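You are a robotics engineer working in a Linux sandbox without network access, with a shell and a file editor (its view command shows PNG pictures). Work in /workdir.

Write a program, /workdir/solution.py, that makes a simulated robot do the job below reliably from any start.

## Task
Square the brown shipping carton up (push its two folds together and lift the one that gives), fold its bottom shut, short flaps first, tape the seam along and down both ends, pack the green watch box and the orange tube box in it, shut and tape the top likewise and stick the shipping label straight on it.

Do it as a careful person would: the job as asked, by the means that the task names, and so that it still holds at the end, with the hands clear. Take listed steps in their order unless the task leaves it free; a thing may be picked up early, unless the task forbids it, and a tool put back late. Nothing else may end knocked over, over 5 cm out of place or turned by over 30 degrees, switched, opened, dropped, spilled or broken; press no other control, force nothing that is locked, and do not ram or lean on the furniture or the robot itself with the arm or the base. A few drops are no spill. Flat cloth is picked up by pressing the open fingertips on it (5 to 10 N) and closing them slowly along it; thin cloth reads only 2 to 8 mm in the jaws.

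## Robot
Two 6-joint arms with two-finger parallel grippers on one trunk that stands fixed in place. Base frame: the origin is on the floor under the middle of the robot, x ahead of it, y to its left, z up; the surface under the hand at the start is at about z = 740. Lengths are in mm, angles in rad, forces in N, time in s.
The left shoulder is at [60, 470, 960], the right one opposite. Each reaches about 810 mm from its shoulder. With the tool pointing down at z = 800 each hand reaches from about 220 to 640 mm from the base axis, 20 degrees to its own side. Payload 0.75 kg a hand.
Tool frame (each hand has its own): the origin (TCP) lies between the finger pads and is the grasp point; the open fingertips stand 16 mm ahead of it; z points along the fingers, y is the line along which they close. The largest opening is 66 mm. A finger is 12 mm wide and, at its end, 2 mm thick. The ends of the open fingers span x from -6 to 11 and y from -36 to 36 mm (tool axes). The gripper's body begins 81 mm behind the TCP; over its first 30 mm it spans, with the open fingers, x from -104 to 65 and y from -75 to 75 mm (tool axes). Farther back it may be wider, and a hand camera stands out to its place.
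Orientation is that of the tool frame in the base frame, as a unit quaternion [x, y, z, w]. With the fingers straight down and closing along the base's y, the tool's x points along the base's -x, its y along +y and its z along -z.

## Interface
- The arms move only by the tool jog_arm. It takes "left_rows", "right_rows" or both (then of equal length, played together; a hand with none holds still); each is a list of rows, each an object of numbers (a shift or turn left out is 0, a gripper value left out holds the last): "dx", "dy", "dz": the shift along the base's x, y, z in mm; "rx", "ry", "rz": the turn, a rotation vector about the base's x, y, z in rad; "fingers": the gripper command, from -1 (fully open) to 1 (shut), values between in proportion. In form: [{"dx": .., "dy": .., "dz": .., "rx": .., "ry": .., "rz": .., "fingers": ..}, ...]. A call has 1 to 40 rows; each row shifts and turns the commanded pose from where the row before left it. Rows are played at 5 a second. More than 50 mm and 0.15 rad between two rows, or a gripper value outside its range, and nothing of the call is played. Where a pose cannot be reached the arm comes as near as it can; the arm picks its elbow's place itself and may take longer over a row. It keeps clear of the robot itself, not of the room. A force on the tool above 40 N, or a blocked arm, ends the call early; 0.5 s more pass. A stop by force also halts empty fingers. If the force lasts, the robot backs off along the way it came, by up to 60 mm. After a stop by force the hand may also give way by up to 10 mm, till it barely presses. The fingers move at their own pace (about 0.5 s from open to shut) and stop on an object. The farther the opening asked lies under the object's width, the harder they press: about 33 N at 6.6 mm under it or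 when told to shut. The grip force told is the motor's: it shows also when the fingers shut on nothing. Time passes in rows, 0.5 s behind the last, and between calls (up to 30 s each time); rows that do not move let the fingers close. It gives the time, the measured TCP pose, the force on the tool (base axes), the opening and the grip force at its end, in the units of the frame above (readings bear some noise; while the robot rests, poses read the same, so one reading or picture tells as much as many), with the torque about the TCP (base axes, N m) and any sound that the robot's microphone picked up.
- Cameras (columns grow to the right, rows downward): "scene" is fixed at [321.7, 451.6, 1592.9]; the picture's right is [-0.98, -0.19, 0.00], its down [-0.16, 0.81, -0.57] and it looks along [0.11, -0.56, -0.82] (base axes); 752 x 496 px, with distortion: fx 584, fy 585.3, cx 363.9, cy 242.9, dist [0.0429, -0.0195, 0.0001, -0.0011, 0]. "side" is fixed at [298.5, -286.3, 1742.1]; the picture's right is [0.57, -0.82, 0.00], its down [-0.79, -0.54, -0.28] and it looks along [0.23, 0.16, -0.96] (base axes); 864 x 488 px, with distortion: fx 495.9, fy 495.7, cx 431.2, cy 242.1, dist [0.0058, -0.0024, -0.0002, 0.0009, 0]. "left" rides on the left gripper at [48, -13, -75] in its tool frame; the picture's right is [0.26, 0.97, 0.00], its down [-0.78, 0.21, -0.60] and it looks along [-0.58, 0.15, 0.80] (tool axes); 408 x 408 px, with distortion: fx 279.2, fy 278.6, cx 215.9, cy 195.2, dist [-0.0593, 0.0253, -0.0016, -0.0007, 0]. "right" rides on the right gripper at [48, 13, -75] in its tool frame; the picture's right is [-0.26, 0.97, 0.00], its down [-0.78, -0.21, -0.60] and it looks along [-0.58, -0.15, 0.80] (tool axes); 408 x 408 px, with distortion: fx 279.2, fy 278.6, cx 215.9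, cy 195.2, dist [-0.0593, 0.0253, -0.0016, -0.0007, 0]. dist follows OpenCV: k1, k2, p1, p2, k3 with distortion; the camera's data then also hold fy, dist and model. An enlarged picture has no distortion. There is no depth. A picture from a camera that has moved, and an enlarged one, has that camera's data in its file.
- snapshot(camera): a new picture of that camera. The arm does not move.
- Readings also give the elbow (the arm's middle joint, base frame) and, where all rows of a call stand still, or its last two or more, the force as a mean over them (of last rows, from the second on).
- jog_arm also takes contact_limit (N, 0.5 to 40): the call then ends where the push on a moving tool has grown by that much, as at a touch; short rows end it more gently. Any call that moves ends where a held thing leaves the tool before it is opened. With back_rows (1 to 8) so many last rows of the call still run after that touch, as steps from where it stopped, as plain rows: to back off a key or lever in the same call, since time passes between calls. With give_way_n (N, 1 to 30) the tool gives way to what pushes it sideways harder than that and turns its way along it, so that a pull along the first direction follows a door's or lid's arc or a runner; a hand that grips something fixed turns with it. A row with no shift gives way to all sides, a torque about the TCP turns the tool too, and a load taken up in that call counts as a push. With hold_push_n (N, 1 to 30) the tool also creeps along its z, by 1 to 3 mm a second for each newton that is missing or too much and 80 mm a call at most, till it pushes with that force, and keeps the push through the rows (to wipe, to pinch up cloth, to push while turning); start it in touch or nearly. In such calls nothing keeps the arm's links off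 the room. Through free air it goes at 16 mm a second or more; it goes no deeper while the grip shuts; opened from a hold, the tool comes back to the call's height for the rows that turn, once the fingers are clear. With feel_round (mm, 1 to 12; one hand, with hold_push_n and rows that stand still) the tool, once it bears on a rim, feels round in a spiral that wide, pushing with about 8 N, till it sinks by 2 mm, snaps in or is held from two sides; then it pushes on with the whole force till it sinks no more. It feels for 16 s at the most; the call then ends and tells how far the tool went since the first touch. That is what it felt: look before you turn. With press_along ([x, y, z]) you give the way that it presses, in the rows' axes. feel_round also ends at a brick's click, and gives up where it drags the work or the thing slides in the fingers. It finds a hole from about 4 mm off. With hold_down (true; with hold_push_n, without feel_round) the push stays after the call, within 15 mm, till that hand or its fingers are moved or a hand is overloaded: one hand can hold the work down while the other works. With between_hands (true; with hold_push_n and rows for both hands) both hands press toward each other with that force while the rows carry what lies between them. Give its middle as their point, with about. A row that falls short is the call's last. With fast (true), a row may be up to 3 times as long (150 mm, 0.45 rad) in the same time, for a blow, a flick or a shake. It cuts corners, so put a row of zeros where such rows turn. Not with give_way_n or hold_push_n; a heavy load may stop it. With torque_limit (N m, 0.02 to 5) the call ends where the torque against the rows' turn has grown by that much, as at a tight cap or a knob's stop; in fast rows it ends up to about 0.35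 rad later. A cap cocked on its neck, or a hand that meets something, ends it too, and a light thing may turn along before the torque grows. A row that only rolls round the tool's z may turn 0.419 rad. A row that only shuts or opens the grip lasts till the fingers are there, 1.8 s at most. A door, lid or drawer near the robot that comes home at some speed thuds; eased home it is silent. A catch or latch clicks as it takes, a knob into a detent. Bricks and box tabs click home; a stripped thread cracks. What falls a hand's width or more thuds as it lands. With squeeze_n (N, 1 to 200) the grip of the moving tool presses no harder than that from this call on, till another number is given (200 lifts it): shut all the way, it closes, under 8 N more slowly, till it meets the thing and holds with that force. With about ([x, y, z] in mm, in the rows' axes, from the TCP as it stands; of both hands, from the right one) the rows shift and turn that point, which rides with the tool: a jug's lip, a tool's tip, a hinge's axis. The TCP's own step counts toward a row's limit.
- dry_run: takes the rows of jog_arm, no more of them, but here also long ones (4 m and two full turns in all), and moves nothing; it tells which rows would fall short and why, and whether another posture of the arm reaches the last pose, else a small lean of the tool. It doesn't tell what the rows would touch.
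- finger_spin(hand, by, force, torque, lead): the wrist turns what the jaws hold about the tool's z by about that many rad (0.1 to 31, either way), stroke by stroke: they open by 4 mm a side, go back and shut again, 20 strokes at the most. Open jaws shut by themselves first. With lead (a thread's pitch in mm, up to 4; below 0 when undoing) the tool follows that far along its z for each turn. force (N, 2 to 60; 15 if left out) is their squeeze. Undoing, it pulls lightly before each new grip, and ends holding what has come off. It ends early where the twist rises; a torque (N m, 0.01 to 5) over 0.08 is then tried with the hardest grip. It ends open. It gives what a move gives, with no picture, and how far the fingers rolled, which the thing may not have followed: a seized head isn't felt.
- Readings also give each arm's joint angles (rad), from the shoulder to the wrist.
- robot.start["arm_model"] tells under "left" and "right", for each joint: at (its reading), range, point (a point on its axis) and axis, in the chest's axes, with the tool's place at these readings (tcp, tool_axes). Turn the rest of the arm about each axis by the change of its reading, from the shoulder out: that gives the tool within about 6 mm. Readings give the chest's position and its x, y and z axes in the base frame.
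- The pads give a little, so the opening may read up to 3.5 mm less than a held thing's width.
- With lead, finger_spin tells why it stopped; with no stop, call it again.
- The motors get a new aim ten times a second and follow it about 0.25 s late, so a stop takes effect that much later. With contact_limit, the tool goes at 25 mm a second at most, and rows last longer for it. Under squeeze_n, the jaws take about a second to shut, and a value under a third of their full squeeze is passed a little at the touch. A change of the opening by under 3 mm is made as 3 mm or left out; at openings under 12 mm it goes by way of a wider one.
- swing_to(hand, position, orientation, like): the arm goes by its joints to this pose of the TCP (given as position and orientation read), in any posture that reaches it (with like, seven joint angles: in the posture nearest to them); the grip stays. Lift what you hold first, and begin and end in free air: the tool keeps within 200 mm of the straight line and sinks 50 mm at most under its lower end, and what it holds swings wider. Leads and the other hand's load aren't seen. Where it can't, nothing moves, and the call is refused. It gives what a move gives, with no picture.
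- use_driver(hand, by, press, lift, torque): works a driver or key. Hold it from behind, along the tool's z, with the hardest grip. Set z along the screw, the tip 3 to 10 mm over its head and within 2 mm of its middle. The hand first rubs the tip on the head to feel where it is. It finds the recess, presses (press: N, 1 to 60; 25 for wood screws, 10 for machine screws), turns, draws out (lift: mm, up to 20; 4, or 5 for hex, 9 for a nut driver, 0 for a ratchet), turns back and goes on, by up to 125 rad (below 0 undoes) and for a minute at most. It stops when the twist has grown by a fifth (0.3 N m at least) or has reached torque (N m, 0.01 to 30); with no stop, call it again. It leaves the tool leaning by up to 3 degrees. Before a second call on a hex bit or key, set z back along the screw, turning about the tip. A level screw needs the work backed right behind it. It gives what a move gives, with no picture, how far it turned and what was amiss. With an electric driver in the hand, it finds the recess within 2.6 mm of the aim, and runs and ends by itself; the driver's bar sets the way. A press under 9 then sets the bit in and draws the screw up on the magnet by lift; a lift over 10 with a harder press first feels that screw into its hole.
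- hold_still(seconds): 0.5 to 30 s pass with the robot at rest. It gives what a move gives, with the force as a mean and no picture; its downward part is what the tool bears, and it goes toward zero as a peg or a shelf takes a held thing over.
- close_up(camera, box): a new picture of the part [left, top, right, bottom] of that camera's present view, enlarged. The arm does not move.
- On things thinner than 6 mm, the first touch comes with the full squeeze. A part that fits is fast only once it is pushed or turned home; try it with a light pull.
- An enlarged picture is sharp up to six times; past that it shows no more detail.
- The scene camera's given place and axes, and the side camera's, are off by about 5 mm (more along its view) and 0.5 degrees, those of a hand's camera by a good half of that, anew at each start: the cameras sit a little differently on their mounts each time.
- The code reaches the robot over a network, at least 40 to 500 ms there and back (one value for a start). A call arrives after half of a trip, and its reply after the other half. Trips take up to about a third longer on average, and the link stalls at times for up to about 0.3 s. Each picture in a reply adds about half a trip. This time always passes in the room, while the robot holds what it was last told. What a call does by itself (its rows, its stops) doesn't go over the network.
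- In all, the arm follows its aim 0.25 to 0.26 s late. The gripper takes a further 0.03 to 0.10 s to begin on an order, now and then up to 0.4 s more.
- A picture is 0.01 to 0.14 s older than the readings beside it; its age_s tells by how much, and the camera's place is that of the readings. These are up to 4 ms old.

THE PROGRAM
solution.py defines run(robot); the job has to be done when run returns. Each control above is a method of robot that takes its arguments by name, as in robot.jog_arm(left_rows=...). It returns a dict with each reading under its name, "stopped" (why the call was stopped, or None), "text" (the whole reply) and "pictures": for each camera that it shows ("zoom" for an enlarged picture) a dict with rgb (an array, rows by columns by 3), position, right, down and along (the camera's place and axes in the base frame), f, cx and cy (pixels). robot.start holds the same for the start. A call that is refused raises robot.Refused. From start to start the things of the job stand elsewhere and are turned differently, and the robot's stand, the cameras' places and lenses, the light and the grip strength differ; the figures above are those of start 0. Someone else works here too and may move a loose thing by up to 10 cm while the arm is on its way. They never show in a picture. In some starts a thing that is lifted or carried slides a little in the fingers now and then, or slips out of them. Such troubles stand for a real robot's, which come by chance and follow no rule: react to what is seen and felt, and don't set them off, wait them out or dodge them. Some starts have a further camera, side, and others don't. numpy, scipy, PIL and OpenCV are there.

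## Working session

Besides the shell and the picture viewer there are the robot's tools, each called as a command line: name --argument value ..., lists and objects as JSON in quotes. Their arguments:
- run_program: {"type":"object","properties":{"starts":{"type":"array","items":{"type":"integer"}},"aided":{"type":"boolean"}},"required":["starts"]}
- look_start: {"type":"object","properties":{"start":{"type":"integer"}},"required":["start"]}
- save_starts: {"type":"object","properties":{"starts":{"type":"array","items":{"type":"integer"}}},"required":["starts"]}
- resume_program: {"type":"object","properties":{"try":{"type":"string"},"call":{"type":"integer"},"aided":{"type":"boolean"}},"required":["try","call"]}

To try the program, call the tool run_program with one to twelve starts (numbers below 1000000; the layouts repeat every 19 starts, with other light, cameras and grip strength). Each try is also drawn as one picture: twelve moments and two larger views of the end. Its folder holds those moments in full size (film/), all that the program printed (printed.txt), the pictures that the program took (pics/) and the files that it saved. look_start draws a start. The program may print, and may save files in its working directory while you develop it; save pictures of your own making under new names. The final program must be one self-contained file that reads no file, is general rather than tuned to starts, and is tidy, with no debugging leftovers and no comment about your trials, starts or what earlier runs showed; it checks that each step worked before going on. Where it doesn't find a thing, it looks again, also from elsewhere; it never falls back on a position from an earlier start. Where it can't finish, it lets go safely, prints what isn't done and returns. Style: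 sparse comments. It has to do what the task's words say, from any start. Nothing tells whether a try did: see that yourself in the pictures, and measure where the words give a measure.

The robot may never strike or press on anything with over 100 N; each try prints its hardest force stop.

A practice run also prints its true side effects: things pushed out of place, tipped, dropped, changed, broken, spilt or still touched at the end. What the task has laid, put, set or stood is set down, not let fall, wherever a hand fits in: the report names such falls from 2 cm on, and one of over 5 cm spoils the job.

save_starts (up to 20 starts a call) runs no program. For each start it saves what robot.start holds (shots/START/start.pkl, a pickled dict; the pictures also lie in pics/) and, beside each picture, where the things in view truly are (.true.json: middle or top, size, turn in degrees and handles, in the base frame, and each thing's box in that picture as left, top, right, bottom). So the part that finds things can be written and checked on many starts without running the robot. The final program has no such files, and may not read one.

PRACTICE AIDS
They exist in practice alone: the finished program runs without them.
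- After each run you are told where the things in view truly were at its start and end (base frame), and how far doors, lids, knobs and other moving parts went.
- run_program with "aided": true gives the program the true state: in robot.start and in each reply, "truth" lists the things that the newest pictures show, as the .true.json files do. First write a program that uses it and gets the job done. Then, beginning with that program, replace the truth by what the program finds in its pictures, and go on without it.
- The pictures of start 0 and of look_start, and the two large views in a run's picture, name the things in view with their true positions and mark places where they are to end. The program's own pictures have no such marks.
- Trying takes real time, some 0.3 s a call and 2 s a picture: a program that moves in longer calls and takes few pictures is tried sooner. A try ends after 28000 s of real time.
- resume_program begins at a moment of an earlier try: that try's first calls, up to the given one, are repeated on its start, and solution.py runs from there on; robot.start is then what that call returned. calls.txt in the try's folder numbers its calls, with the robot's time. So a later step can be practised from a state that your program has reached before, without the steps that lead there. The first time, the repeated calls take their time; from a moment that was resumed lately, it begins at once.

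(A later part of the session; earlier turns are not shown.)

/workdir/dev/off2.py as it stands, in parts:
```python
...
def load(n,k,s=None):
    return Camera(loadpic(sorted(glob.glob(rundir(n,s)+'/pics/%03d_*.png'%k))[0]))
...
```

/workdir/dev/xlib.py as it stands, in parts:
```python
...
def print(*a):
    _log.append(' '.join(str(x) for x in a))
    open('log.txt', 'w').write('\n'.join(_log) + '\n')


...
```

```bash
cd /workdir; cat src/80_label.py src/85_job.py; cat dev/xjob.py dev/mk.sh dev/sim.py dev/simall dev/lg dev/ed.py; cat /tmp/t4.py
```

```text
LABEL_HELD = 12.0


class Labelling(Packing):
    def take_label(self):
        rig = self.rig
        pose = self.find('label', self.left, 1, 300)
        end, d = on_table(pose, vec(-LABEL[0] / 2, 0, FEEDER[2])), rot_z(pose[2])[:, 0]

        def peel(flip):
            pinch = end + LABEL_HELD * d
            way = [with_point(TIP, pinch - back * d, chisel(d, 15, flip)) for back in (60, 0)]
            return way + [with_point(TIP, pinch + s * (0.2 * d + 0.7 * Z), chisel(d, pitch, flip)) for s, pitch in ((25, 35), (130, 45), (170, 45))]

        arm = self.left
        (flip,), way, q = self.choose(arm, peel, [(1,), (-1,)], self.around(arm, ('label',)), opening=24)
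        self.labeller = arm.name, flip
        arm.tip = TIP
        self.travel(arm, q, 1 - 24 / 33)
        rig.settle(arm)
        rig.move({arm: way[1:2]}, step=12)
        rig.settle(arm)
        self.note('at label')
        rig.go(arm, grip=SHUT, rest=4)
        self.note('pinched')
        for pose in way[2:]:
            rig.move({arm: [pose]}, step=8, turn=0.06)
            self.note('peeled')

    def lay_label(self):
        rig, box = self.rig, self.carton
        arm, flip = rig.arms[self.labeller[0]], self.labeller[1]
        other = self.right if arm is self.left else self.left
        d, free = box.R[:, 0], LABEL[0] - LABEL_HELD
        far = box.at(LABEL[0] / 2, 38, CARD)

        def lower():
            steps = ((45, 54, 40), (45, 54, 0), (42, 45, 0), (38, 30, 0), (36, 15, 0), (36, 7, 0))
            return [with_point(TIP, far - free * pointing(d, slope) + up * Z, chisel(d, pitch, flip)) for pitch, slope, up in steps]

        _, way, q = self.choose(arm, lower, [()], self.around(arm, ('carton',)), opening=0)
        self.travel(arm, q)
        rig.settle(arm)
        self.note('laying')
        for pose in way[1:]:
            rig.move({arm: [pose]}, step=6)
            rig.settle(arm, tries=1)
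            self.note('laying')

        def press(heading, flip, x=35, over=40):
            return [with_point(TIP, box.at(x, 38, CARD + up), fork(box.heading(heading), 75, flip)) for up in (over, 0)]

        other.tip = TIP
        option, pressing, q = self.choose(other, press, [(h, f) for h in (90, 120, 150) for f in (1, -1)], self.around(other, ('carton',)), opening=0)
        self.travel(other, q, SHUT)
        rig.move({other: pressing[1:]}, loads={other: -10 * Z}, step=8, rest=3)
        self.note('laying')
        rig.go(arm, grip=0.6, rest=3)
        self.note('laying')
        rig.shift(arm, -30 * d + 2 * Z, step=5)
        self.note('laying')
        self.leave(arm, 60 * Z - 30 * d)
        self.park(arm)
        for x in (0, -38):
            rig.move({other: [(other.goal[0] + 12 * Z, None)]}, loads={other: 0 * Z})
            rig.move({other: press(*option, x, 12)}, loads={other: [0 * Z, -10 * Z]}, step=8, rest=3)
        self.leave(other, 60 * Z)
        self.park(other)
        self.note('laying')

    def label(self):
        self.park(self.right)
        self.take_label()
        self.lay_label()


class Job(Labelling):
    def steps(self):
        def shut(end):
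            return [('fold the far short flap of the ' + end, lambda: self.fold_short_flap(FAR)),
                    ('fold the near short flap of the ' + end, lambda: self.fold_short_flap(NEAR)),
                    ('fold the long flaps of the %s and tape them' % end, self.tape_shut)]

        return [('find the things', self.survey), ('square the carton', self.square), *shut('bottom'),
                ('turn the carton over', self.turn_over), ('open its top', self.splay),
                ('pack the green box', self.pack_green), ('pack the orange box', self.pack_orange), *shut('top'),
                ('stick the label on', self.label)]

    def recover(self, why):
        """Frees the hands."""
        for arm in (self.right, self.left):
            if arm.weight[0]:
                self.leave(arm, 60 * Z)
                self.put_gun_back()
            elif arm.point[2] < TABLE + 280:
                self.rig.move({arm: [(None, None)]}, {arm: max(OPEN, 1 - (arm.opening + 20) / 33)}, {arm: 0 * Z}, rest=2, squeeze_n=200)
                self.leave(arm, 15 * Z - 30 * arm.goal[1][:, 2], 70 * Z - 60 * arm.goal[1][:, 2])
            arm.held = solids()
        for arm in (self.left, self.right):
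            self.park(arm)
        if self.carton:
            self.see_carton(self.right)

    def persist(self, step, tries=3):
        for left in reversed(range(tries)):
            try:
                return step()
            except Trouble as why:
                self.recover(why)
                if not left:
                    raise


class Counting:
    def __init__(self, robot, n=0):
        self.robot, self.n, self.start, self.Refused = robot, n, robot.start, robot.Refused

    def __getattr__(self, name):
        f = getattr(self.robot, name)
        def call(**k):
            self.n += 1
            return f(**k)
        return call


def tblock(t, grow=0):
    return block(vec(*t['centre']), rot_z(rad(t['yaw'])), vec(*t['size']) + grow)


class Truthful:
    def note(self, tag=''):
        c = self.true_carton(False)
        loc = (lambda a: (a.point - c.p) @ c.R) if c else (lambda a: a.point)
        if SIM: return
        print('%-10s t=%.0f' % (tag, self.rig.last['time_s']), *[v for a in (self.left, self.right) if not c or norm(loc(a)) < 330 for v in (a.name[0].upper(), np.round(loc(a)).astype(int), np.round(a.force).astype(int))], 'op %.1f' % self.right.opening,
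              *((np.round(c.p).astype(int), 'yaw %.0f tilt %.0f skew %.0f' % (np.degrees(np.arctan2(c.R[1, 0], c.R[0, 0])), np.degrees(np.arccos(c.R[2, 2])), c.skew), np.round(np.nan_to_num(c.upper, nan=999)).astype(int), np.round(np.nan_to_num(c.lower, nan=999)).astype(int)) if c else (angs(), [TR['carton'].get(k) for k in ('centre', 'yaw', 'tilt')])))
        if tag in ('gripped', 'lifted', 'low', 'set', 'packed') and c:
            print('      ', *[v for n in ('green watch box', 'orange tube box') if n in TR for v in (n[:5], np.round((vec(*TR[n]['centre']) - c.p) @ c.R), TR[n]['yaw'], TR[n]['tilt'])], 'op', self.left.opening, self.rig.last['left_grip_force'])
        if tag in getattr(self, 'labels', ()):
            arm = self.rig.arms[self.labeller[0]]
            self.rig.zoom('scene', self.carton.at(0, 30, 20), 130)
            t = TR.get('shipping label'); print('      label', t and {k: t[k] for k in ('centre', 'yaw', 'tilt', 'size', 'foot_top_z') if k in t}, t and c and np.round((vec(*t['centre']) - c.p) @ c.R), arm.opening)
        if tag in getattr(self, 'shots', ()):
            self.rig.look('scene')
        if tag in getattr(self, 'zooms', ()):
            for n in self.rig.fixed: self.rig.zoom(n, self.carton.p, 190)
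        if self.right.weight[0] and 'handles' in TR.get('red tape gun', {}) and c:
            p, R = self.right.pose; G = R @ GUN_HOLD.T; t = TR['red tape gun']; c0 = vec(*t['centre'])
            turn = np.cross(unit(G @ vec(-93.4, -17, 0)), unit(vec(*t['handles'][0]) - c0)); roller = c0 + rot(turn) @ G @ ROLLER
            print('      roller', np.round((roller - c.p) @ c.R).astype(int), 'off in gun', np.round((roller - p - G @ (ROLLER - GUN_GRIP)) @ G).astype(int), 'turn', np.round(np.degrees(turn @ G), 1), 'T', np.round(self.rig.last['right_torque'], 1))

    def chosen(self, arm, way_for, best):
        print('  choose', arm.name, way_for.__name__, 'room %.1f' % best[0], tuple(getattr(o, '__name__', o) for o in best[1]), best[3])
        if best[0] < 8:
            things, how = self.asked; q = best[3]; T = things(*best[1]) if callable(things) else things
            for i, pose in enumerate(best[2]):
                q, room = arm.solve(*pose, q); parts = arm_solids(arm, q, np.broadcast_to(how.get('opening'), len(best[2]))[i]); k = how.get('skip', 0)
                g = gaps(parts[k:], T); h = gaps(parts[:-2], TRUNK) - 10; j = gaps(T, parts[k:]).argmin()
                if min(g.min(), h.min(), 150 * room, 150 * (abs(q[4]) - 0.25)) < best[0] + 4 or room < 0:
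                    print('     pose', i, pose[0], 'q', q, 'room %.2f' % room, 'part', g.argmin() + k, 'gap %.1f' % g.min(), 'to', T[j, :8].mean(0), 'trunk', h.argmin(), '%.1f' % h.min())

    def choose(self, arm, way_for, options, things, least=2, **how):
        self.asked = things, how
        return super().choose(arm, way_for, options, things, least, **how)

    def true_carton(self, look=True):
        if SIM: return self.carton
        if look:
            self.rig.look('scene')
        t = lambda n, k: vec(*TR['carton ' + n][k])
        try:
            f, b = vec(*TR['carton']['centre']), t('back wall', 'centre')
            down = unit(t('left wall', 'axis')); ex = unit(t('left wall', 'pivot') - t('back wall', 'pivot'))
        except KeyError:
            return None
        a = lambda n: TR.get('carton ' + n + ' flap', {}).get('now', np.nan)
        bottom, top = ([a(w + ' ' + e) for w in ('left', 'front', 'right', 'back')] for e in ('bottom', 'top'))
        if abs(down[2]) < 0.7: return None
        R = frame(down, np.cross(down, ex)); skew = 90 - ang('left wall')
        if down[2] < 0:
            R = R * (-1, 1, -1); skew = -skew
            bottom, top = [[v[2], v[1], v[0], v[3]] for v in (top, bottom)]
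        return Carton((f + b) / 2 + 53 * R[:, 2], R, skew, bottom, top)

    def dump(self, tag, views, **more):
        self.dumps = getattr(self, 'dumps', 0) + 1
        if not SIM: pickle.dump(dict(views=pack_views(views), TR=TR, things=self.things, poses=self.poses, **more), open('d%03d_%s.pkl' % (self.dumps, tag), 'wb'))

    def matched(self, name, views, pose, clear, shown, like):
        t = true_pose(name); sym = 180 if name in GOODS else 360
        print('  match %-7s' % name, np.round(pose[:2]).astype(int), '%4.0f' % np.degrees(pose[2]), 'views %d clear %.2f shown %.1f like %.2f' % (len(views), clear, shown, like),
              '' if t is None else 'err %s %.0f' % (np.round(pose[:2] - t[:2]).astype(int), (np.degrees(pose[2] - t[2]) + sym / 2) % sym - sym / 2))
        self.dump(name, views, pose=pose)

    def adjust(self, pose, sights):
        pose, mis = super().adjust(pose, sights)
        print('  calib', [n[0] for n, _, _ in sights], np.round(mis, 1).tolist())
        if 'carton left wall' in TR or 'carton' in TR:
            GAUGE[:] = np.zeros(3), 0.0
            TR.update({n: gauged(t) for n, t in RAW.items()}); t = true_flat()
            GAUGE[1] = wrap(pose[2] - t[2]); GAUGE[0] = np.r_[pose[:2] - rot_z(GAUGE[1])[:2, :2] @ t[:2], 0]
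            TR.update({n: gauged(t) for n, t in RAW.items()})
            print('  gauge', pose[:2] - t[:2], np.degrees(GAUGE[1]).round(2))
        return pose, mis

    def see_raised_flap(self):
        if SIM:
            self.n_flap = getattr(self, 'n_flap', -44) + 44; return self.poses['flat'], self.n_flap
        pose, a = super().see_raised_flap()
        print('  flap', a, 'true', -TR.get('carton back bottom flap', {}).get('now', 0))
        self.dump('flap', self.seen, pose=pose)
        return pose, a

    def recover(self, why):
        print('TROUBLE', why); self.note('trouble')
        if SIM: raise why
        return super().recover(why)

    def planned(self, what):
        print('  planned', what)

    def survey(self):
        if not SIM:
            super().survey(); print('  edge', self.edge); return
        self.edge = LAYOUT['edge']; self.floors = dict(green=9, orange=9)
        self.things = {'table': solids(corners((180, 1100), (-900, 900), (300, TABLE)))}
        for n, p in LAYOUT['poses'].items(): self.lay(n, p)
        self.park(self.left); self.park(self.right)

    def still_there(self, name):
        return self.poses[name] if SIM else super().still_there(name)

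    def find(self, name, arm, first=0, distance=340):
        if not SIM: return super().find(name, arm, first, distance)
        self.lay(name, self.poses[name])
        if first: self.watch(arm, self.things[name][:, :8].reshape(-1, 3), distance)
        return self.poses[name]

    def carton_still_there(self):
        if not SIM: super().carton_still_there()

    def tape_shows(self):
        return SIM or super().tape_shows()

    def lay_tape(self):
        return super().lay_tape() or SIM

    def see_inside(self, name):
        if SIM: return vec(0, -12, 0)
        spot = super().see_inside(name); print('  inside', name, spot); return spot

    def see_carton(self, arm, bends=True):
        if SIM: return self.watch(arm, self.carton_points(), 400)
        prior, ok = self.carton, True
        try:
            super().see_carton(arm, bends)
        except Trouble:
            if not (CRUTCH and self.true_carton(False)): raise
            ok = False
        c = self.true_carton(False)
        if c:
            c.upper = np.where(np.isnan(c.upper), self.carton.upper, c.upper)
            if not ok or norm((c.pose - self.carton.pose) * (1, 1, 100)) > 7 or abs(c.upper - self.carton.upper).max() > 14 or abs(c.skew - self.carton.skew) > 5:
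                print('  VISION FAIL')
                if CRUTCH: self.carton = prior.moved(c.pose).but(skew=c.skew, upper=c.upper)
        self.note('seen')

    def fitted(self, box, clear, shown, arm):
        c = self.true_carton(False)
        print('  fit%s views %d clear %.2f shown %.1f' % (' ' if arm else '?', len(self.seen), clear, shown),
              *(('err', np.round(box.p - c.p).astype(int), '%.0f skew %.0f' % (np.degrees(wrap(box.yaw - c.yaw)), box.skew - c.skew), np.round(np.nan_to_num(box.upper - c.upper)).astype(int)) if c else (box.pose, box.skew, box.upper)))
        self.dump('carton', self.seen, prior=self.carton.__dict__, true=c and c.__dict__, arm=bool(arm))

    def taped(self, *what):
        print('  TAPE', what)


CRUTCH = False
SIM = NO_SIDE = False


def freeze(v):
    if isinstance(v, Carton): return ('Carton', v.__dict__)
    if isinstance(v, Camera): return ('Camera', {k: x for k, x in v.__dict__.items() if k not in ('rgb', 'given')}, v.rgb.shape)
    if isinstance(v, Arm): return ('Arm', v.name)
    if isinstance(v, tuple) and v and isinstance(v[0], Arm): return None
    return v


def thaw(v, rig):
    if isinstance(v, tuple) and v and isinstance(v[0], str):
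        if v[0] == 'Carton': return Carton(**v[1])
        if v[0] == 'Arm': return rig.arms[v[1]]
        if v[0] == 'Camera':
            cam = Camera.__new__(Camera); cam.__dict__.update(v[1]); cam.rgb = np.zeros(v[2], np.uint8); return cam
    return v


def xrun(robot, cls, stages, state=None):
    """Runs the stages, with a checkpoint after each."""
    if NO_SIDE and 'side' in robot.start.get('pictures', {}): del robot.start['pictures']['side']
    robot = Counting(robot)
    job = cls(robot); rig = job.rig
    done = []
    if state:
        d = pickle.loads(zlib.decompress(state))
        robot.n, done = d['n'], d['done']
        RAW.update(d['RAW']); GAUGE[:] = d['GAUGE']; TR.update({n: gauged(t) for n, t in RAW.items()})
        for h, a in rig.arms.items():
            a.__dict__.update({k: thaw(v, rig) for k, v in d['arms'][h].items()}); a.read(robot.start) if not SIM else None
        rig.fixed_err = d['fixed_err']; rig.fixed = {n: thaw(c, rig) for n, c in d['fixed'].items()}
        for k, v in d['job'].items(): setattr(job, k, thaw(v, rig))
        if SIM:
            for a in rig.arms.values(): robot.robot.sync(a)
    rig.heard(robot.start)
    for i, (name, step) in enumerate(job.steps()[:stages]):
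        if i < len(done): continue
        print('==', i, name, 't=%.0f' % rig.last['time_s'], 'calls', robot.n, 'cpu %.0f' % time.process_time())
        try:
            job.persist(step)
        except Trouble as e:
            print('GAVE UP', e); job.note('trouble')
            if SIM: raise
            return job
        done.append(name)
        plain = {k: freeze(v) for k, v in job.__dict__.items() if k not in ('rig', 'left', 'right', 'shots', 'asked', 'seen')}
        d = dict(n=robot.n, done=done, RAW=RAW, GAUGE=GAUGE, arms={h: {k: freeze(v) for k, v in a.__dict__.items()} for h, a in rig.arms.items()}, fixed_err=rig.fixed_err, job=plain,
                 fixed={n: freeze(c) for n, c in rig.fixed.items()})
        open('ck%02d.pkl' % i, 'wb').write(zlib.compress(pickle.dumps(d)))
    print('== end t=%.0f' % rig.last['time_s'], 'calls', robot.n, 'cpu %.0f' % time.process_time())
    return job
#!/bin/bash
# mk.sh [run-dir-prefix stage]   (embeds the checkpoint after that stage)
cd /workdir; cat src/[0-8]*.py dev/xlib.py dev/xjob.py > solution.py
python3 - "$@" >> solution.py <<'P'
import sys,glob,pickle,zlib
a=sys.argv[1:]
if len(a)>1:
    d=sorted(glob.glob('/workdir/runs/%s'%a[0]) or glob.glob('/workdir/runs/%s*'%a[0]))[-1]; b=open(d+'/ck%02d.pkl'%int(a[1]),'rb').read()
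    print('STATE =',repr(b)); s=pickle.loads(zlib.decompress(b)); sys.stderr.write('resume %s call %d after %s\n'%(d.split('/')[-1],s['n'],s['done'][-1]))
else: print('STATE = None')
P
cat dev/exp.py >> solution.py; python3 -m py_compile solution.py
# kinematic stub: runs solution.py's run() without physics
import sys,pickle,json,glob,numpy as np
from scipy.spatial.transform import Rotation
src=open('/workdir/solution.py').read(); G={'__name__':'sol'}
import os; os.makedirs('/tmp/sim%d'%os.getpid()); os.chdir('/tmp/sim%d'%os.getpid()); exec(compile(src,'solution.py','exec'),G)
s=int(sys.argv[1]) if len(sys.argv)>1 else 0
class Robot:
    class Refused(Exception): pass
    def __init__(self):
        self.start=pickle.load(open('/workdir/shots/%d/start.pkl'%s,'rb')); T={}
        for f in glob.glob('/workdir/shots/%d/pics/*.true.json'%s):
            for t in json.load(open(f))['things']: T[t['name']]=t
        self.start['truth']=list(T.values()); self.r=dict(self.start); self.r['stopped']=None; self.r['text']=''
    def jog_arm(self,**k):
        rig=G['RIG']
        for h,a in rig.arms.items():
            if h+'_rows' in k:
                q=a.goal_q; p,R=a.chain(q)[:2]
                self.r[h+'_position']=p; self.r[h+'_orientation']=Rotation.from_matrix(R).as_quat(); self.r[h+'_joint angles']=np.insert(q,2,0)
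                n=len(k[h+'_rows'])
                f=k[h+'_rows'][-1].get('fingers')
                if f is not None and k.get('squeeze_n')==10: self.r[h+'_opening']=54 if self.r[h+'_opening']>60 else 37
                elif f is not None: self.r[h+'_opening']=max(21.8 if h=='right' and p[1]<-380 and p[2]<800 else 2.2,33*(1-f))
        self.r['time_s']+=0.2*n+0.7
        return dict(self.r)
    def swing_to(self,hand,position,orientation,like):
        self.r[hand+'_position']=position; self.r[hand+'_orientation']=orientation; self.r[hand+'_joint angles']=like; return dict(self.r)
    def sync(self,a):
        h=a.name; q=a.goal_q; p,R=a.chain(q)[:2]
        self.r[h+'_position']=p; self.r[h+'_orientation']=Rotation.from_matrix(R).as_quat(); self.r[h+'_joint angles']=np.insert(q,2,0); self.r[h+'_opening']=a.opening
    def snapshot(self,camera): return dict(pictures=self.start['pictures'],text='')
    def hold_still(self,seconds): return dict(self.r)
    def close_up(self,camera,box): return dict(pictures={'zoom':self.start['pictures'][camera]},text='')
R0=G['Rig'].__init__
def init(self,robot): R0(self,robot); G['RIG']=self
G['Rig'].__init__=init
G['SIM']=True; G['LAYOUT']=pickle.load(open('/workdir/v/layouts.pkl','rb'))[s%19]; G['ARGS']=sys.argv[2:]
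try: G['run'](Robot())
except G['Trouble'] as e: pass
finally: os.system('rm -rf /tmp/sim%d'%os.getpid()); print('\n'.join(G['_log']))
#!/bin/bash
# simall "starts" [args]
st=${1:-$(seq 0 18)}; shift
echo $st | tr ' ' '\n' | xargs -P2 -I{} sh -c "OMP_NUM_THREADS=1 python3 /workdir/dev/sim.py {} $* > /tmp/sim_{}.log 2>&1"
#!/bin/bash
# lg [run prefix] [grep pattern]
r=${1:-$(ls /workdir/runs | tail -1 | cut -c1-3)}
for d in $(ls -dv /workdir/runs/${r}*); do echo "#### $(basename $d)"; grep -E "${2:-.}" $d/log.txt; grep -A12 Traceback $d/printed.txt | tail -8; done
def sub(f,a,b,n=1):
    import glob
    f=glob.glob('/workdir/src/%s*'%f)[0] if f[0].isdigit() else '/workdir/'+f
    s=open(f).read(); assert a in s,(f,a); open(f,'w').write(s.replace(a,b) if n==0 else s.replace(a,b,n))
def between(f,a,b,new):
    import glob
    f=glob.glob('/workdir/src/%s*'%f)[0] if f[0].isdigit() else '/workdir/'+f
    s=open(f).read(); i=s.index(a); j=len(s) if b is None else s.index(b,i+1); open(f,'w').write(s[:i]+new+s[j:])
exec(open('/workdir/dev/off2.py').read())
L=pickle.load(open('v/layouts.pkl','rb'))
def setup(i):
    job=Job(Stub(i)); job.edge=L[i]['edge']; job.floors=dict(green=9,orange=9)
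    job.things={'table':solids(corners((180,1100),(-900,900),(300,TABLE)))}
    for n,p in L[i]['poses'].items():
        if n!='flat': job.lay(n,p)
    job.choose_place(); x,y,_=job.place
    job.carton=Carton(vec(x,y,848),np.eye(3),0,(0,-32,0,-35),(90,)*4)
    return job
if __name__=='__main__':
  for i,name in ((1,'green'),(9,'orange'),(11,'orange'),(0,'green')):
    job=setup(i); size=GOODS[name]
    if name=='orange': del job.things['green']
    floor=TABLE+5+42*(name=='orange')
    spots=(lambda side:[(x,y*side,yaw*side) for yaw in (90,105) for y in (-17,-8) for x in (0,-6)]) if name=='green' else (lambda side:[(0,-8*side,90*side)])
    cs=[job.carton]+[job.carton.moved(p) for p in job.free_places()]
    print(i,name,[c.pose[:2].astype(int).tolist() for c in cs])
    for arm,side in ((job.left,1),(job.right,-1)):
      for flip in (1,-1):
        for tilt in (0,6,12,18,24):
          for along in (-12,):
            grip=with_point(TIP,vec(along,0,size[2]/2-15),fork(-X,90-tilt,flip))
            tk=[round(job.taking(arm,name,grip,c)[0]) for c in cs]
            if max(tk)>-50: print('  ',arm.name,flip,tilt,along,tk,[round(job.putting(arm,name,grip,c,floor,spots(side))[0]) for c in cs])
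```

```bash
cd /workdir; cat dev/exp.py dev/xlib.py dev/off2.py; for i in 1 8 11 15 16; do echo "--- $i"; tail -8 /tmp/sim_$i.log; done; python3 - <<'P'
import pickle,numpy as np
L=pickle.load(open('v/layouts.pkl','rb'))
for i in range(19):
    print(i,L[i]['edge'],{n:(int(p[0]),int(p[1]),int(np.degrees(p[2]))) for n,p in L[i]['poses'].items()})
P
```

```text
class Dev(Truthful, Job):
    labels = ('laying',)


def run(robot):
    xrun(robot, Dev, 99, STATE)


import pickle, time, zlib
np.set_printoptions(precision=2, suppress=True, linewidth=200)
_log = []


def print(*a):
    _log.append(' '.join(str(x) for x in a))
    open('log.txt', 'w').write('\n'.join(_log) + '\n')


TR, RAW, GAUGE = {}, {}, [np.zeros(3), 0.0]
_heard = Rig.heard


def gauged(t):
    R = rot_z(GAUGE[1]); t = dict(t)
    for k in ('centre', 'pivot'):
        if k in t: t[k] = R @ vec(*t[k]) + GAUGE[0]
    if 'handles' in t: t['handles'] = [R @ vec(*h) + GAUGE[0] for h in t['handles']]
    if 'axis' in t: t['axis'] = R @ vec(*t['axis'])
    if 'yaw' in t: t['yaw'] = t['yaw'] + math.degrees(GAUGE[1])
    return t


def heard(self, r):
    for t in (r.get('truth') or []):
        n = t['name'].replace('brown shipping ', ''); RAW[n] = t; TR[n] = gauged(t)
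    if 'left_position' in r:
        self.last = r
        self.calls = getattr(self, 'calls', 0) + 1
        extra = [l for l in r['text'].split('\n') if not l.startswith(('left_', 'right_', 'chest', 'time_s', 'left joints', 'right joints', 'truth', 'stops so far'))]
        if any(extra) and self.calls > 1:
            print('  NOTE', ' / '.join(extra)[:200])
    return _heard(self, r)


Rig.heard = heard


def show(rig, arm, tag=''):
    p, R = arm.pose
    print(tag, arm.name[0], 't=%.0f' % rig.last['time_s'], p, 'lag', arm.goal[0] - p, 'a%.1f' % np.degrees(norm(unrot(R @ arm.goal[1].T))), 'F', arm.force, 'op', arm.opening)


def true_flat():
    if 'carton' not in TR:
        a = rad(TR['carton left wall']['yaw']) if 0 else math.atan2(*(TR['carton back wall']['centre'] - TR['carton left wall']['centre'])[1::-1])
        return vec(*(TR['carton left wall']['centre'][:2] + 105 * rot_z(a)[:2, 0]), a)
    c = TR['carton']; a = rad(c['yaw'])
    return vec(c['centre'][0] + 75 * math.cos(a), c['centre'][1] + 75 * math.sin(a), a)


def ang(n):
    return TR['carton ' + n]['now']


QNEAR = vec(0.6, 0.4, 1.3, 0, 1.2, 0)


def angs():
    return ' '.join('%s=%.0f' % (''.join(w[0] for w in n.split()[1:]), t['now']) for n, t in sorted(TR.items()) if 'now' in t and (abs(t['now']) > 0.5 and 'back wall' not in n))



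NAMES = {'green': 'green watch box', 'orange': 'orange tube box', 'gun': 'red tape gun', 'label': 'shipping label', 'board': 'order board', 'leaflet': 'carton leaflet'}


def true_pose(name):
    try:
        if name == 'flat': return true_flat()
        t = TR[NAMES[name]]
        return vec(*t['centre'][:2], rad(t['yaw'] + 90 * (name in ('label', 'board', 'leaflet'))))
    except KeyError:
        return None


def pack_views(views):
    return [dict(cam={k: v for k, v in v.cam.__dict__.items() if k not in ('rgb', 'given')}, png=cv2.imencode('.jpg', v.cam.rgb[..., ::-1], [1, 96])[1], free=np.packbits(v.free > 0), grey=v.grey) for v in views]
import json,glob,pickle,sys,os
exec(''.join(open(f).read() for f in sorted(glob.glob('/workdir/src/[0-8]*.py'))))
from PIL import Image
np.set_printoptions(precision=1, suppress=True, linewidth=200)
def rundir(n=None,s=None):
    return sorted(glob.glob('/workdir/runs/'+('' if n is None else '%03d'%n)+'*'+('' if s is None else 'start%d'%s)))[-1]
def loadpic(path):
    d=json.load(open(path[:-4]+'.json')); d['rgb']=np.array(Image.open(path).convert('RGB')); return d
def load(n,k,s=None):
    return Camera(loadpic(sorted(glob.glob(rundir(n,s)+'/pics/%03d_*.png'%k))[0]))
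def rect(cam,o,ex,ey,xr,yr,s=3,grid=20,g=0.7):
    xs=np.arange(xr[0],xr[1],1/s); ys=np.arange(yr[1],yr[0],-1/s)
    P=np.asarray(o,float)+xs[None,:,None]*np.asarray(ex,float)+ys[:,None,None]*np.asarray(ey,float)
    uv=cam.project(P).astype(np.float32)
    im=cv2.remap(cam.rgb,uv[...,0],uv[...,1],cv2.INTER_LINEAR)
    im=(255*(im/255.)**g).astype(np.uint8)
    if grid:
        o2=im.copy()
        for x in range(int(np.ceil(xr[0]/grid)*grid),int(xr[1]),grid):
            c=int((x-xr[0])*s); cv2.line(o2,(c,0),(c,im.shape[0]),(0,255,255),1); cv2.putText(im,str(x),(c+1,10),0,0.33,(0,0,255))
        for y in range(int(np.ceil(yr[0]/grid)*grid),int(yr[1]),grid):
            c=int((yr[1]-y)*s); cv2.line(o2,(0,c),(im.shape[1],c),(0,255,255),1); cv2.putText(im,str(y),(1,c-2),0,0.33,(0,0,255))
        im=cv2.addWeighted(im,0.75,o2,0.25,0)
    return im
def save(im,n='a'): Image.fromarray(im).save('/workdir/v/%s.png'%n)
def tile(ims,cols,W,H=None):
    H=H or int(W*0.66); out=np.zeros((H*((len(ims)+cols-1)//cols),W*cols,3),np.uint8)
    for k,a in enumerate(ims):
        s=min(W/a.shape[1],H/a.shape[0]); a=cv2.resize(a,(int(a.shape[1]*s),int(a.shape[0]*s)),interpolation=cv2.INTER_AREA)
        out[(k//cols)*H:(k//cols)*H+a.shape[0],(k%cols)*W:(k%cols)*W+a.shape[1]]=a
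    return out
def outline(im,mask,col=(0,255,255)):
    im=np.ascontiguousarray(im); cv2.drawContours(im,cv2.findContours(mask.astype(np.uint8),cv2.RETR_LIST,cv2.CHAIN_APPROX_NONE)[0],-1,col,1); return im
def start(s): return pickle.load(open('/workdir/shots/%d/start.pkl'%s,'rb'))
def truth(s):
    T={}
    for f in glob.glob('/workdir/shots/%d/pics/*.true.json'%s):
        for t in json.load(open(f))['things']: T[t['name'].replace('brown shipping ','')]=t
    return T
class Stub:
    def __init__(self,s): self.start=start(s)
def undump(path):
    d=pickle.load(open(path,'rb')); V=[]
    for v in d['views']:
        cam=Camera.__new__(Camera); cam.__dict__.update(v['cam']); cam.rgb=np.ascontiguousarray(cv2.imdecode(v['png'],1)[...,::-1])
        V.append(View(cam,np.unpackbits(v['free'])[:cam.rgb.shape[0]*cam.rgb.shape[1]].reshape(cam.rgb.shape[:2]),v['grey']))
    d['views']=V; return d
def dots(im,cam,P,col=(0,255,255),r=1):
    for u in cam.project(P): cv2.circle(im,(int(round(u[0]*4)),int(round(u[1]*4))),int(4*r),col,-1,cv2.LINE_AA,2)
def crop(im,cam,P,pad=15):
    u=cam.project(P); a=np.maximum(0,u.min(0)-pad).astype(int); b=(u.max(0)+pad).astype(int); c=im[a[1]:b[1],a[0]:b[0]]
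    return c if c.size else im
--- 1
  choose right push room 20.0 (0, 1) [ 0.1   0.55  2.16  1.59  1.37 -1.13]
  TAPE (True, True)
== 12 stick the label on t=776 calls 372 cpu 12
  choose left peel room -33.6 (1,) [ 1.23  1.05  1.2  -1.34  1.44  0.67]
     pose 0 [414.32  48.88 819.14] q [ 1.23  1.05  1.2  -1.34  1.44  0.67] room 0.17 part 9 gap -32.6 to [370.   -58.   849.75] trunk 10 17.4
     pose 1 [469.95  71.35 819.14] q [ 1.12  1.05  1.19 -1.41  1.35  0.65] room 0.17 part 8 gap -33.6 to [436.96 -95.   844.42] trunk 0 50.0
TROUBLE the left hand has no room
GAVE UP the left hand has no room
--- 8
  choose right push room 20.0 (0, 1) [ 0.01  0.55  2.16  1.51  1.41 -1.13]
  TAPE (True, True)
== 12 stick the label on t=822 calls 382 cpu 18
  choose left peel room -15.6 (-1,) [ 1.2   1.08  1.12  1.64 -1.22  0.59]
     pose 0 [446.44  -4.68 819.14] q [ 1.2   1.08  1.12  1.64 -1.22  0.59] room 0.14 part 10 gap -15.6 to [370.   -48.25 795.  ] trunk 10 43.3
     pose 1 [506.     2.63 819.14] q [ 1.09  1.15  0.98  1.62 -1.13  0.5 ] room 0.07 part 7 gap -14.8 to [370.   -88.   849.75] trunk 0 50.0
TROUBLE the left hand has no room
GAVE UP the left hand has no room
--- 11
  choose left push room 20.0 (0, -1) [ 0.64  0.62  1.99  2.05  1.1  -1.09]
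  choose right push room 20.0 (0, 1) [ 0.1   0.55  2.16  1.59  1.37 -1.13]
  TAPE (True, True)
== 12 stick the label on t=751 calls 360 cpu 11
  choose left peel room -11.4 (-1,) [ 1.24  0.82  1.73  1.49 -1.2   0.96]
     pose 0 [390.71  75.7  819.14] q [ 1.24  0.82  1.73  1.49 -1.2   0.96] room 0.40 part 6 gap 18.7 to [346.  137.  744.5] trunk 10 -11.4
TROUBLE the left hand has no room
GAVE UP the left hand has no room
--- 15
== 11 fold the long flaps of the top and tape them t=638 calls 298 cpu 9
  choose left push room 20.0 (0, -1) [ 0.6   0.66  1.88  1.98  1.1  -1.02]
  choose right push room 20.0 (0, 1) [ 0.09  0.59  2.04  1.57  1.37 -1.06]
  TAPE (True, True)
== 12 stick the label on t=759 calls 361 cpu 11
  choose left peel room -100.0 (1,) [ 0.75  0.74  1.96 -2.74  0.89  1.4 ]
TROUBLE the left hand has no room
GAVE UP the left hand has no room
--- 16
== 11 fold the long flaps of the top and tape them t=615 calls 300 cpu 9
  choose left push room 20.0 (0, -1) [ 0.64  0.62  1.99  2.05  1.1  -1.09]
  choose right push room 20.0 (0, 1) [ 0.1   0.55  2.16  1.59  1.37 -1.13]
  TAPE (True, True)
== 12 stick the label on t=734 calls 363 cpu 10
  choose left peel room -100.0 (1,) [ 0.65  0.63  2.37 -2.72  1.18  1.51]
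TROUBLE the left hand has no room
GAVE UP the left hand has no room
0 285 {'flat': (430, -223, -90), 'green': (455, 100, -77), 'orange': (483, 223, 162), 'label': (604, 140, 0), 'board': (420, 170, 0), 'gun': (498, -509, 9), 'leaflet': (853, -162, 1)}
1 190 {'flat': (355, -184, -115), 'green': (409, 146, 73), 'orange': (402, 275, 111), 'gun': (381, -522, 3), 'label': (526, 94, 22), 'board': (319, 205, -3), 'leaflet': (783, -177, 0)}
2 285 {'flat': (448, -228, -93), 'green': (367, 266, 20), 'orange': (503, 209, -124), 'label': (614, 163, -6), 'board': (409, 217, -9), 'gun': (490, -484, 2), 'leaflet': (846, -133, 2)}
3 285 {'flat': (483, -247, -62), 'green': (355, 156, 29), 'orange': (484, 79, -121), 'label': (621, 72, 0), 'board': (425, 120, -16), 'gun': (483, -573, 10), 'leaflet': (830, -246, 1)}
4 190 {'flat': (391, -350, -83), 'green': (401, -6, -123), 'orange': (261, 107, 10), 'gun': (386, -651, 12), 'label': (517, -24, -17), 'board': (336, 26, 12), 'leaflet': (745, -345, 2)}
5 235 {'flat': (387, -201, -83), 'green': (333, 130, -163), 'orange': (468, 262, -81), 'label': (575, 116, 7), 'board': (396, 208, -14), 'gun': (421, -489, 11), 'leaflet': (816, -170, -8)}
6 285 {'flat': (483, -112, -92), 'green': (337, 223, -167), 'orange': (499, 169, 73), 'label': (604, 190, 0), 'board': (420, 220, 0), 'gun': (496, -457, 15), 'leaflet': (842, -121, 0)}
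7 235 {'flat': (449, -150, -68), 'green': (308, 314, 12), 'orange': (452, 242, 82), 'gun': (435, -445, 17), 'label': (563, 163, -1), 'board': (357, 230, -7), 'leaflet': (802, -144, -5)}
8 235 {'flat': (436, -278, 68), 'green': (324, 153, -9), 'orange': (456, 17, -176), 'gun': (460, -629, 3), 'label': (566, 10, 7), 'board': (377, 75, -2), 'leaflet': (811, -279, 11)}
9 235 {'flat': (445, -186, -52), 'green': (382, 108, 179), 'orange': (473, 160, -76), 'label': (566, 126, 8), 'board': (381, 152, 2), 'gun': (454, -478, 3), 'leaflet': (821, -173, 4)}
10 235 {'flat': (390, -170, -85), 'green': (329, 306, -102), 'orange': (430, 216, -2), 'label': (558, 194, 13), 'board': (374, 269, 9), 'gun': (436, -414, 2), 'leaflet': (800, -72, 2)}
11 190 {'flat': (403, -204, -81), 'green': (315, 183, 113), 'orange': (426, 151, -100), 'label': (511, 82, 3), 'board': (346, 137, -13), 'gun': (378, -534, 3), 'leaflet': (742, -259, -2)}
12 285 {'flat': (491, -229, -93), 'green': (389, 143, -154), 'orange': (503, 274, 94), 'label': (628, 120, -13), 'board': (433, 194, 14), 'gun': (494, -501, 3), 'leaflet': (868, -169, 6)}
13 235 {'flat': (470, -178, -68), 'green': (314, 256, -141), 'orange': (431, 96, -7), 'label': (568, 120, 10), 'board': (370, 163, -13), 'gun': (456, -498, 18), 'leaflet': (814, -171, 2)}
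14 285 {'flat': (473, -236, -57), 'green': (378, 88, -172), 'orange': (463, 112, -89), 'label': (626, 95, -1), 'board': (408, 125, 2), 'gun': (509, -544, 8), 'leaflet': (833, -209, 10)}
15 285 {'flat': (504, -248, -41), 'green': (367, 175, -79), 'orange': (455, 186, 100), 'label': (617, 81, -25), 'board': (437, 116, -5), 'gun': (467, -543, 10), 'leaflet': (862, -253, 9)}
16 235 {'flat': (394, -144, -76), 'green': (322, 195, 47), 'orange': (447, 209, 47), 'gun': (440, -417, 7), 'label': (577, 234, -14), 'board': (361, 232, 0), 'leaflet': (828, -80, -1)}
17 285 {'flat': (468, -215, -72), 'green': (343, 135, -46), 'orange': (496, 104, -124), 'label': (601, 123, 2), 'board': (420, 170, 0), 'gun': (476, -508, 11), 'leaflet': (855, -201, 12)}
18 235 {'flat': (467, -217, -82), 'green': (334, 257, 177), 'orange': (292, 169, 179), 'label': (570, 149, -13), 'board': (370, 181, -6), 'gun': (461, -507, 8), 'leaflet': (815, -152, 0)}
```

```bash
cd /workdir; ls runs/056_start0 runs/056_start0/film | head -100 | tr '\n' ' '; ls runs/056_start0/pics | tail -30 | tr '\n' ' '; grep -A70 "== 12" runs/056_start0/log.txt | cut -c1-220
```

```text
runs/056_start0: calls.txt ck00.pkl ck01.pkl ck02.pkl ck03.pkl ck04.pkl ck05.pkl ck06.pkl ck07.pkl ck08.pkl ck09.pkl ck10.pkl ck11.pkl ck12.pkl d001_flat.pkl d002_leaflet.pkl d003_flat.pkl d004_gun.pkl d005_label.pkl d006_green.pkl d007_orange.pkl d008_board.pkl d009_leaflet.pkl d010_flat.pkl d011_flap.pkl d012_flat.pkl d013_flat.pkl d014_flap.pkl d015_flat.pkl d016_carton.pkl d017_carton.pkl d018_carton.pkl d019_carton.pkl d020_carton.pkl d021_carton.pkl d022_carton.pkl d023_carton.pkl d024_carton.pkl d025_carton.pkl d026_carton.pkl d027_carton.pkl d028_carton.pkl d029_gun.pkl d030_gun.pkl d031_carton.pkl d032_carton.pkl d033_carton.pkl d034_gun.pkl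 d035_gun.pkl d036_carton.pkl d037_tape.pkl d038_tape.pkl d039_carton.pkl d040_carton.pkl d041_carton.pkl d042_carton.pkl d043_green.pkl d044_green.pkl d045_carton.pkl d046_carton.pkl d047_carton.pkl d048_orange.pkl d049_orange.pkl d050_carton.pkl d051_carton.pkl d052_carton.pkl d053_carton.pkl d054_carton.pkl d055_carton.pkl d056_carton.pkl d057_carton.pkl d058_carton.pkl d059_carton.pkl d060_carton.pkl d061_carton.pkl d062_carton.pkl d063_gun.pkl d064_gun.pkl d065_carton.pkl d066_carton.pkl d067_carton.pkl d068_gun.pkl d069_gun.pkl d070_carton.pkl d071_tape.pkl d072_tape.pkl d073_label.pkl film film.png log.txt pics printed.txt solution.py  runs/056_start0/film: 00_0s.png 01_50s.png 02_89s.png 03_153s.png 833_right.json 833_right.png 835_right.json 835_right.png 837_right.json 837_right.png 840_zoom.json 840_zoom.png 841_zoom.json 841_zoom.png 858_zoom.json 858_zoom.png 861_zoom.json 861_zoom.png 864_zoom.json 864_zoom.png 867_zoom.json 867_zoom.png 870_zoom.json 870_zoom.png 873_zoom.json 873_zoom.png 876_zoom.json 876_zoom.png 878_zoom.json 878_zoom.png 880_zoom.json 880_zoom.png 890_zoom.json 890_zoom.png == 12 stick the label on t=1275 calls 780 cpu 116
  match label   [607 143]    0 views 2 clear 0.68 shown 2.0 like 0.92 err [ 2 -2] -0
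  choose left peel room 18.7 (1,) [ 0.93  0.79  1.82 -1.96  1.07  1.03]
at label   t=1293 L [171 234 -34] [ 4 -3 -3] op 65.9 [399 -98 848] yaw 2 tilt 0 skew -0 [91 90 91 90] [90 90 90 90]
pinched    t=1295 L [172 234 -27] [ 3 -2 -2] op 65.9 [399 -98 848] yaw 2 tilt 0 skew -0 [91 90 91 90] [90 90 90 90]
peeled     t=1296 L [177 234 -18] [-8  6  4] op 65.9 [399 -98 848] yaw 2 tilt 0 skew -0 [91 90 91 90] [90 90 90 90]
peeled     t=1299 L [200 231  49] [ 0  1 -2] op 65.9 [399 -98 848] yaw 2 tilt 0 skew -0 [91 90 91 90] [90 90 90 90]
peeled     t=1301 L [207 231  75] [ 0  0 -3] op 65.9 [399 -98 848] yaw 2 tilt 0 skew -0 [91 90 91 90] [90 90 90 90]
  choose left lower room 16.3 () [ 1.22  0.93  0.54 -0.72  1.48 -0.33]
laying     t=1306 L [ -2  37 120] [ 3 -7  2] op 65.9 [399 -98 848] yaw 2 tilt 0 skew -0 [91 90 91 90] [90 90 90 90]
      label {'centre': array([421.22, -61.06, 930.  ]), 'yaw': -88.58687526245022, 'tilt': 56, 'size': [76.0, 114.0, 0.0], 'foot_top_z': [885.0, 976.0]} [23. 36. 82.] 0.0
laying     t=1309 L [-2 39 81] [ 1  0 -4] op 65.9 [399 -98 848] yaw 2 tilt 0 skew -0 [91 90 91 90] [90 90 90 90]
      label {'centre': array([422.2 , -58.06, 894.  ]), 'yaw': -87.58687526245022, 'tilt': 54, 'size': [76.0, 114.0, 0.0], 'foot_top_z': [850.0, 939.0]} [24. 39. 46.] 0.0
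laying     t=1312 L [-14  39  77] [ 3 -8 -1] op 65.9 [399 -98 848] yaw 2 tilt 0 skew -0 [91 90 91 90] [90 90 90 90]
      label {'centre': array([413.2 , -59.12, 891.  ]), 'yaw': -87.58687526245022, 'tilt': 49, 'size': [76.0, 114.0, 0.0], 'foot_top_z': [850.0, 933.0]} [15. 38. 43.] 0.0
laying     t=1314 L [-31  39  57] [-2  7  1] op 65.9 [399 -98 848] yaw 2 tilt 0 skew -0 [91 90 91 90] [90 90 90 90]
      label {'centre': array([405.21, -60.18, 881.  ]), 'yaw': -87.58687526245022, 'tilt': 34, 'size': [76.0, 114.0, 0.0], 'foot_top_z': [850.0, 913.0]} [ 7. 37. 33.] 0.0
laying     t=1317 L [-41  39  28] [ 2 -7  0] op 65.9 [399 -98 848] yaw 2 tilt 0 skew -0 [91 90 91 90] [90 90 90 90]
      label {'centre': array([400.2 , -59.22, 866.  ]), 'yaw': -87.58687526245022, 'tilt': 14, 'size': [76.0, 114.0, 0.0], 'foot_top_z': [850.0, 883.0]} [ 2. 38. 18.] 0.0
laying     t=1320 L [-42  39  17] [-1  8  1] op 65.9 [399 -97 848] yaw 2 tilt 0 skew -0 [91 90 91 90] [90 90 90 90]
      label {'centre': array([399.2 , -59.22, 861.  ]), 'yaw': -87.58687526245022, 'tilt': 0, 'size': [76.0, 114.0, 0.0], 'foot_top_z': [849.0, 872.0]} [ 2. 38. 13.] 0.0
  choose right press room 20.0 (90, 1) [ 0.77  0.61  1.21  0.19  1.15 -0.99]
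laying     t=1327 L [-42  39  16] [0 2 2] R [33 37  6] [-4 -4 11] op 0.0 [399 -97 848] yaw 3 tilt 0 skew -0 [91 90 91 90] [90 90 90 90]
      label {'centre': array([399.2 , -59.22, 861.  ]), 'yaw': -87.58687526245022, 'tilt': 0, 'size': [76.0, 114.0, 0.0], 'foot_top_z': [849.0, 872.0]} [ 2. 38. 13.] 0.0
laying     t=1329 L [-42  39  14] [-1  4  0] R [33 37  6] [-3 -3 12] op 0.0 [399 -97 848] yaw 3 tilt 0 skew -0 [91 90 91 90] [90 90 90 90]
      label {'centre': array([397.2 , -59.24, 857.  ]), 'yaw': -87.58687526245022, 'tilt': 0, 'size': [76.0, 114.0, 0.0], 'foot_top_z': [849.0, 864.0]} [-0. 38.  9.] 12.9
laying     t=1331 L [-74  39  10] [ 2 -6 -1] R [33 37  6] [-4 -3 11] op 0.0 [399 -97 848] yaw 3 tilt 0 skew -0 [91 90 91 90] [90 90 90 90]
      label {'centre': array([395.2 , -59.25, 851.  ]), 'yaw': -87.58687526245022, 'tilt': 0, 'size': [76.0, 114.0, 0.0], 'foot_top_z': [849.0, 852.0]} [-2. 38.  3.] 12.9
laying     t=1350 op 0.0 [399 -97 848] yaw 3 tilt 0 skew -0 [91 90 91 90] [90 90 90 90]
      label {'centre': array([395.2 , -59.25, 851.  ]), 'yaw': -87.58687526245022, 'tilt': 0, 'size': [76.0, 114.0, 0.0], 'foot_top_z': [849.0, 852.0]} [-2. 38.  3.] 12.9
== end t=1350 calls 831 cpu 117
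```

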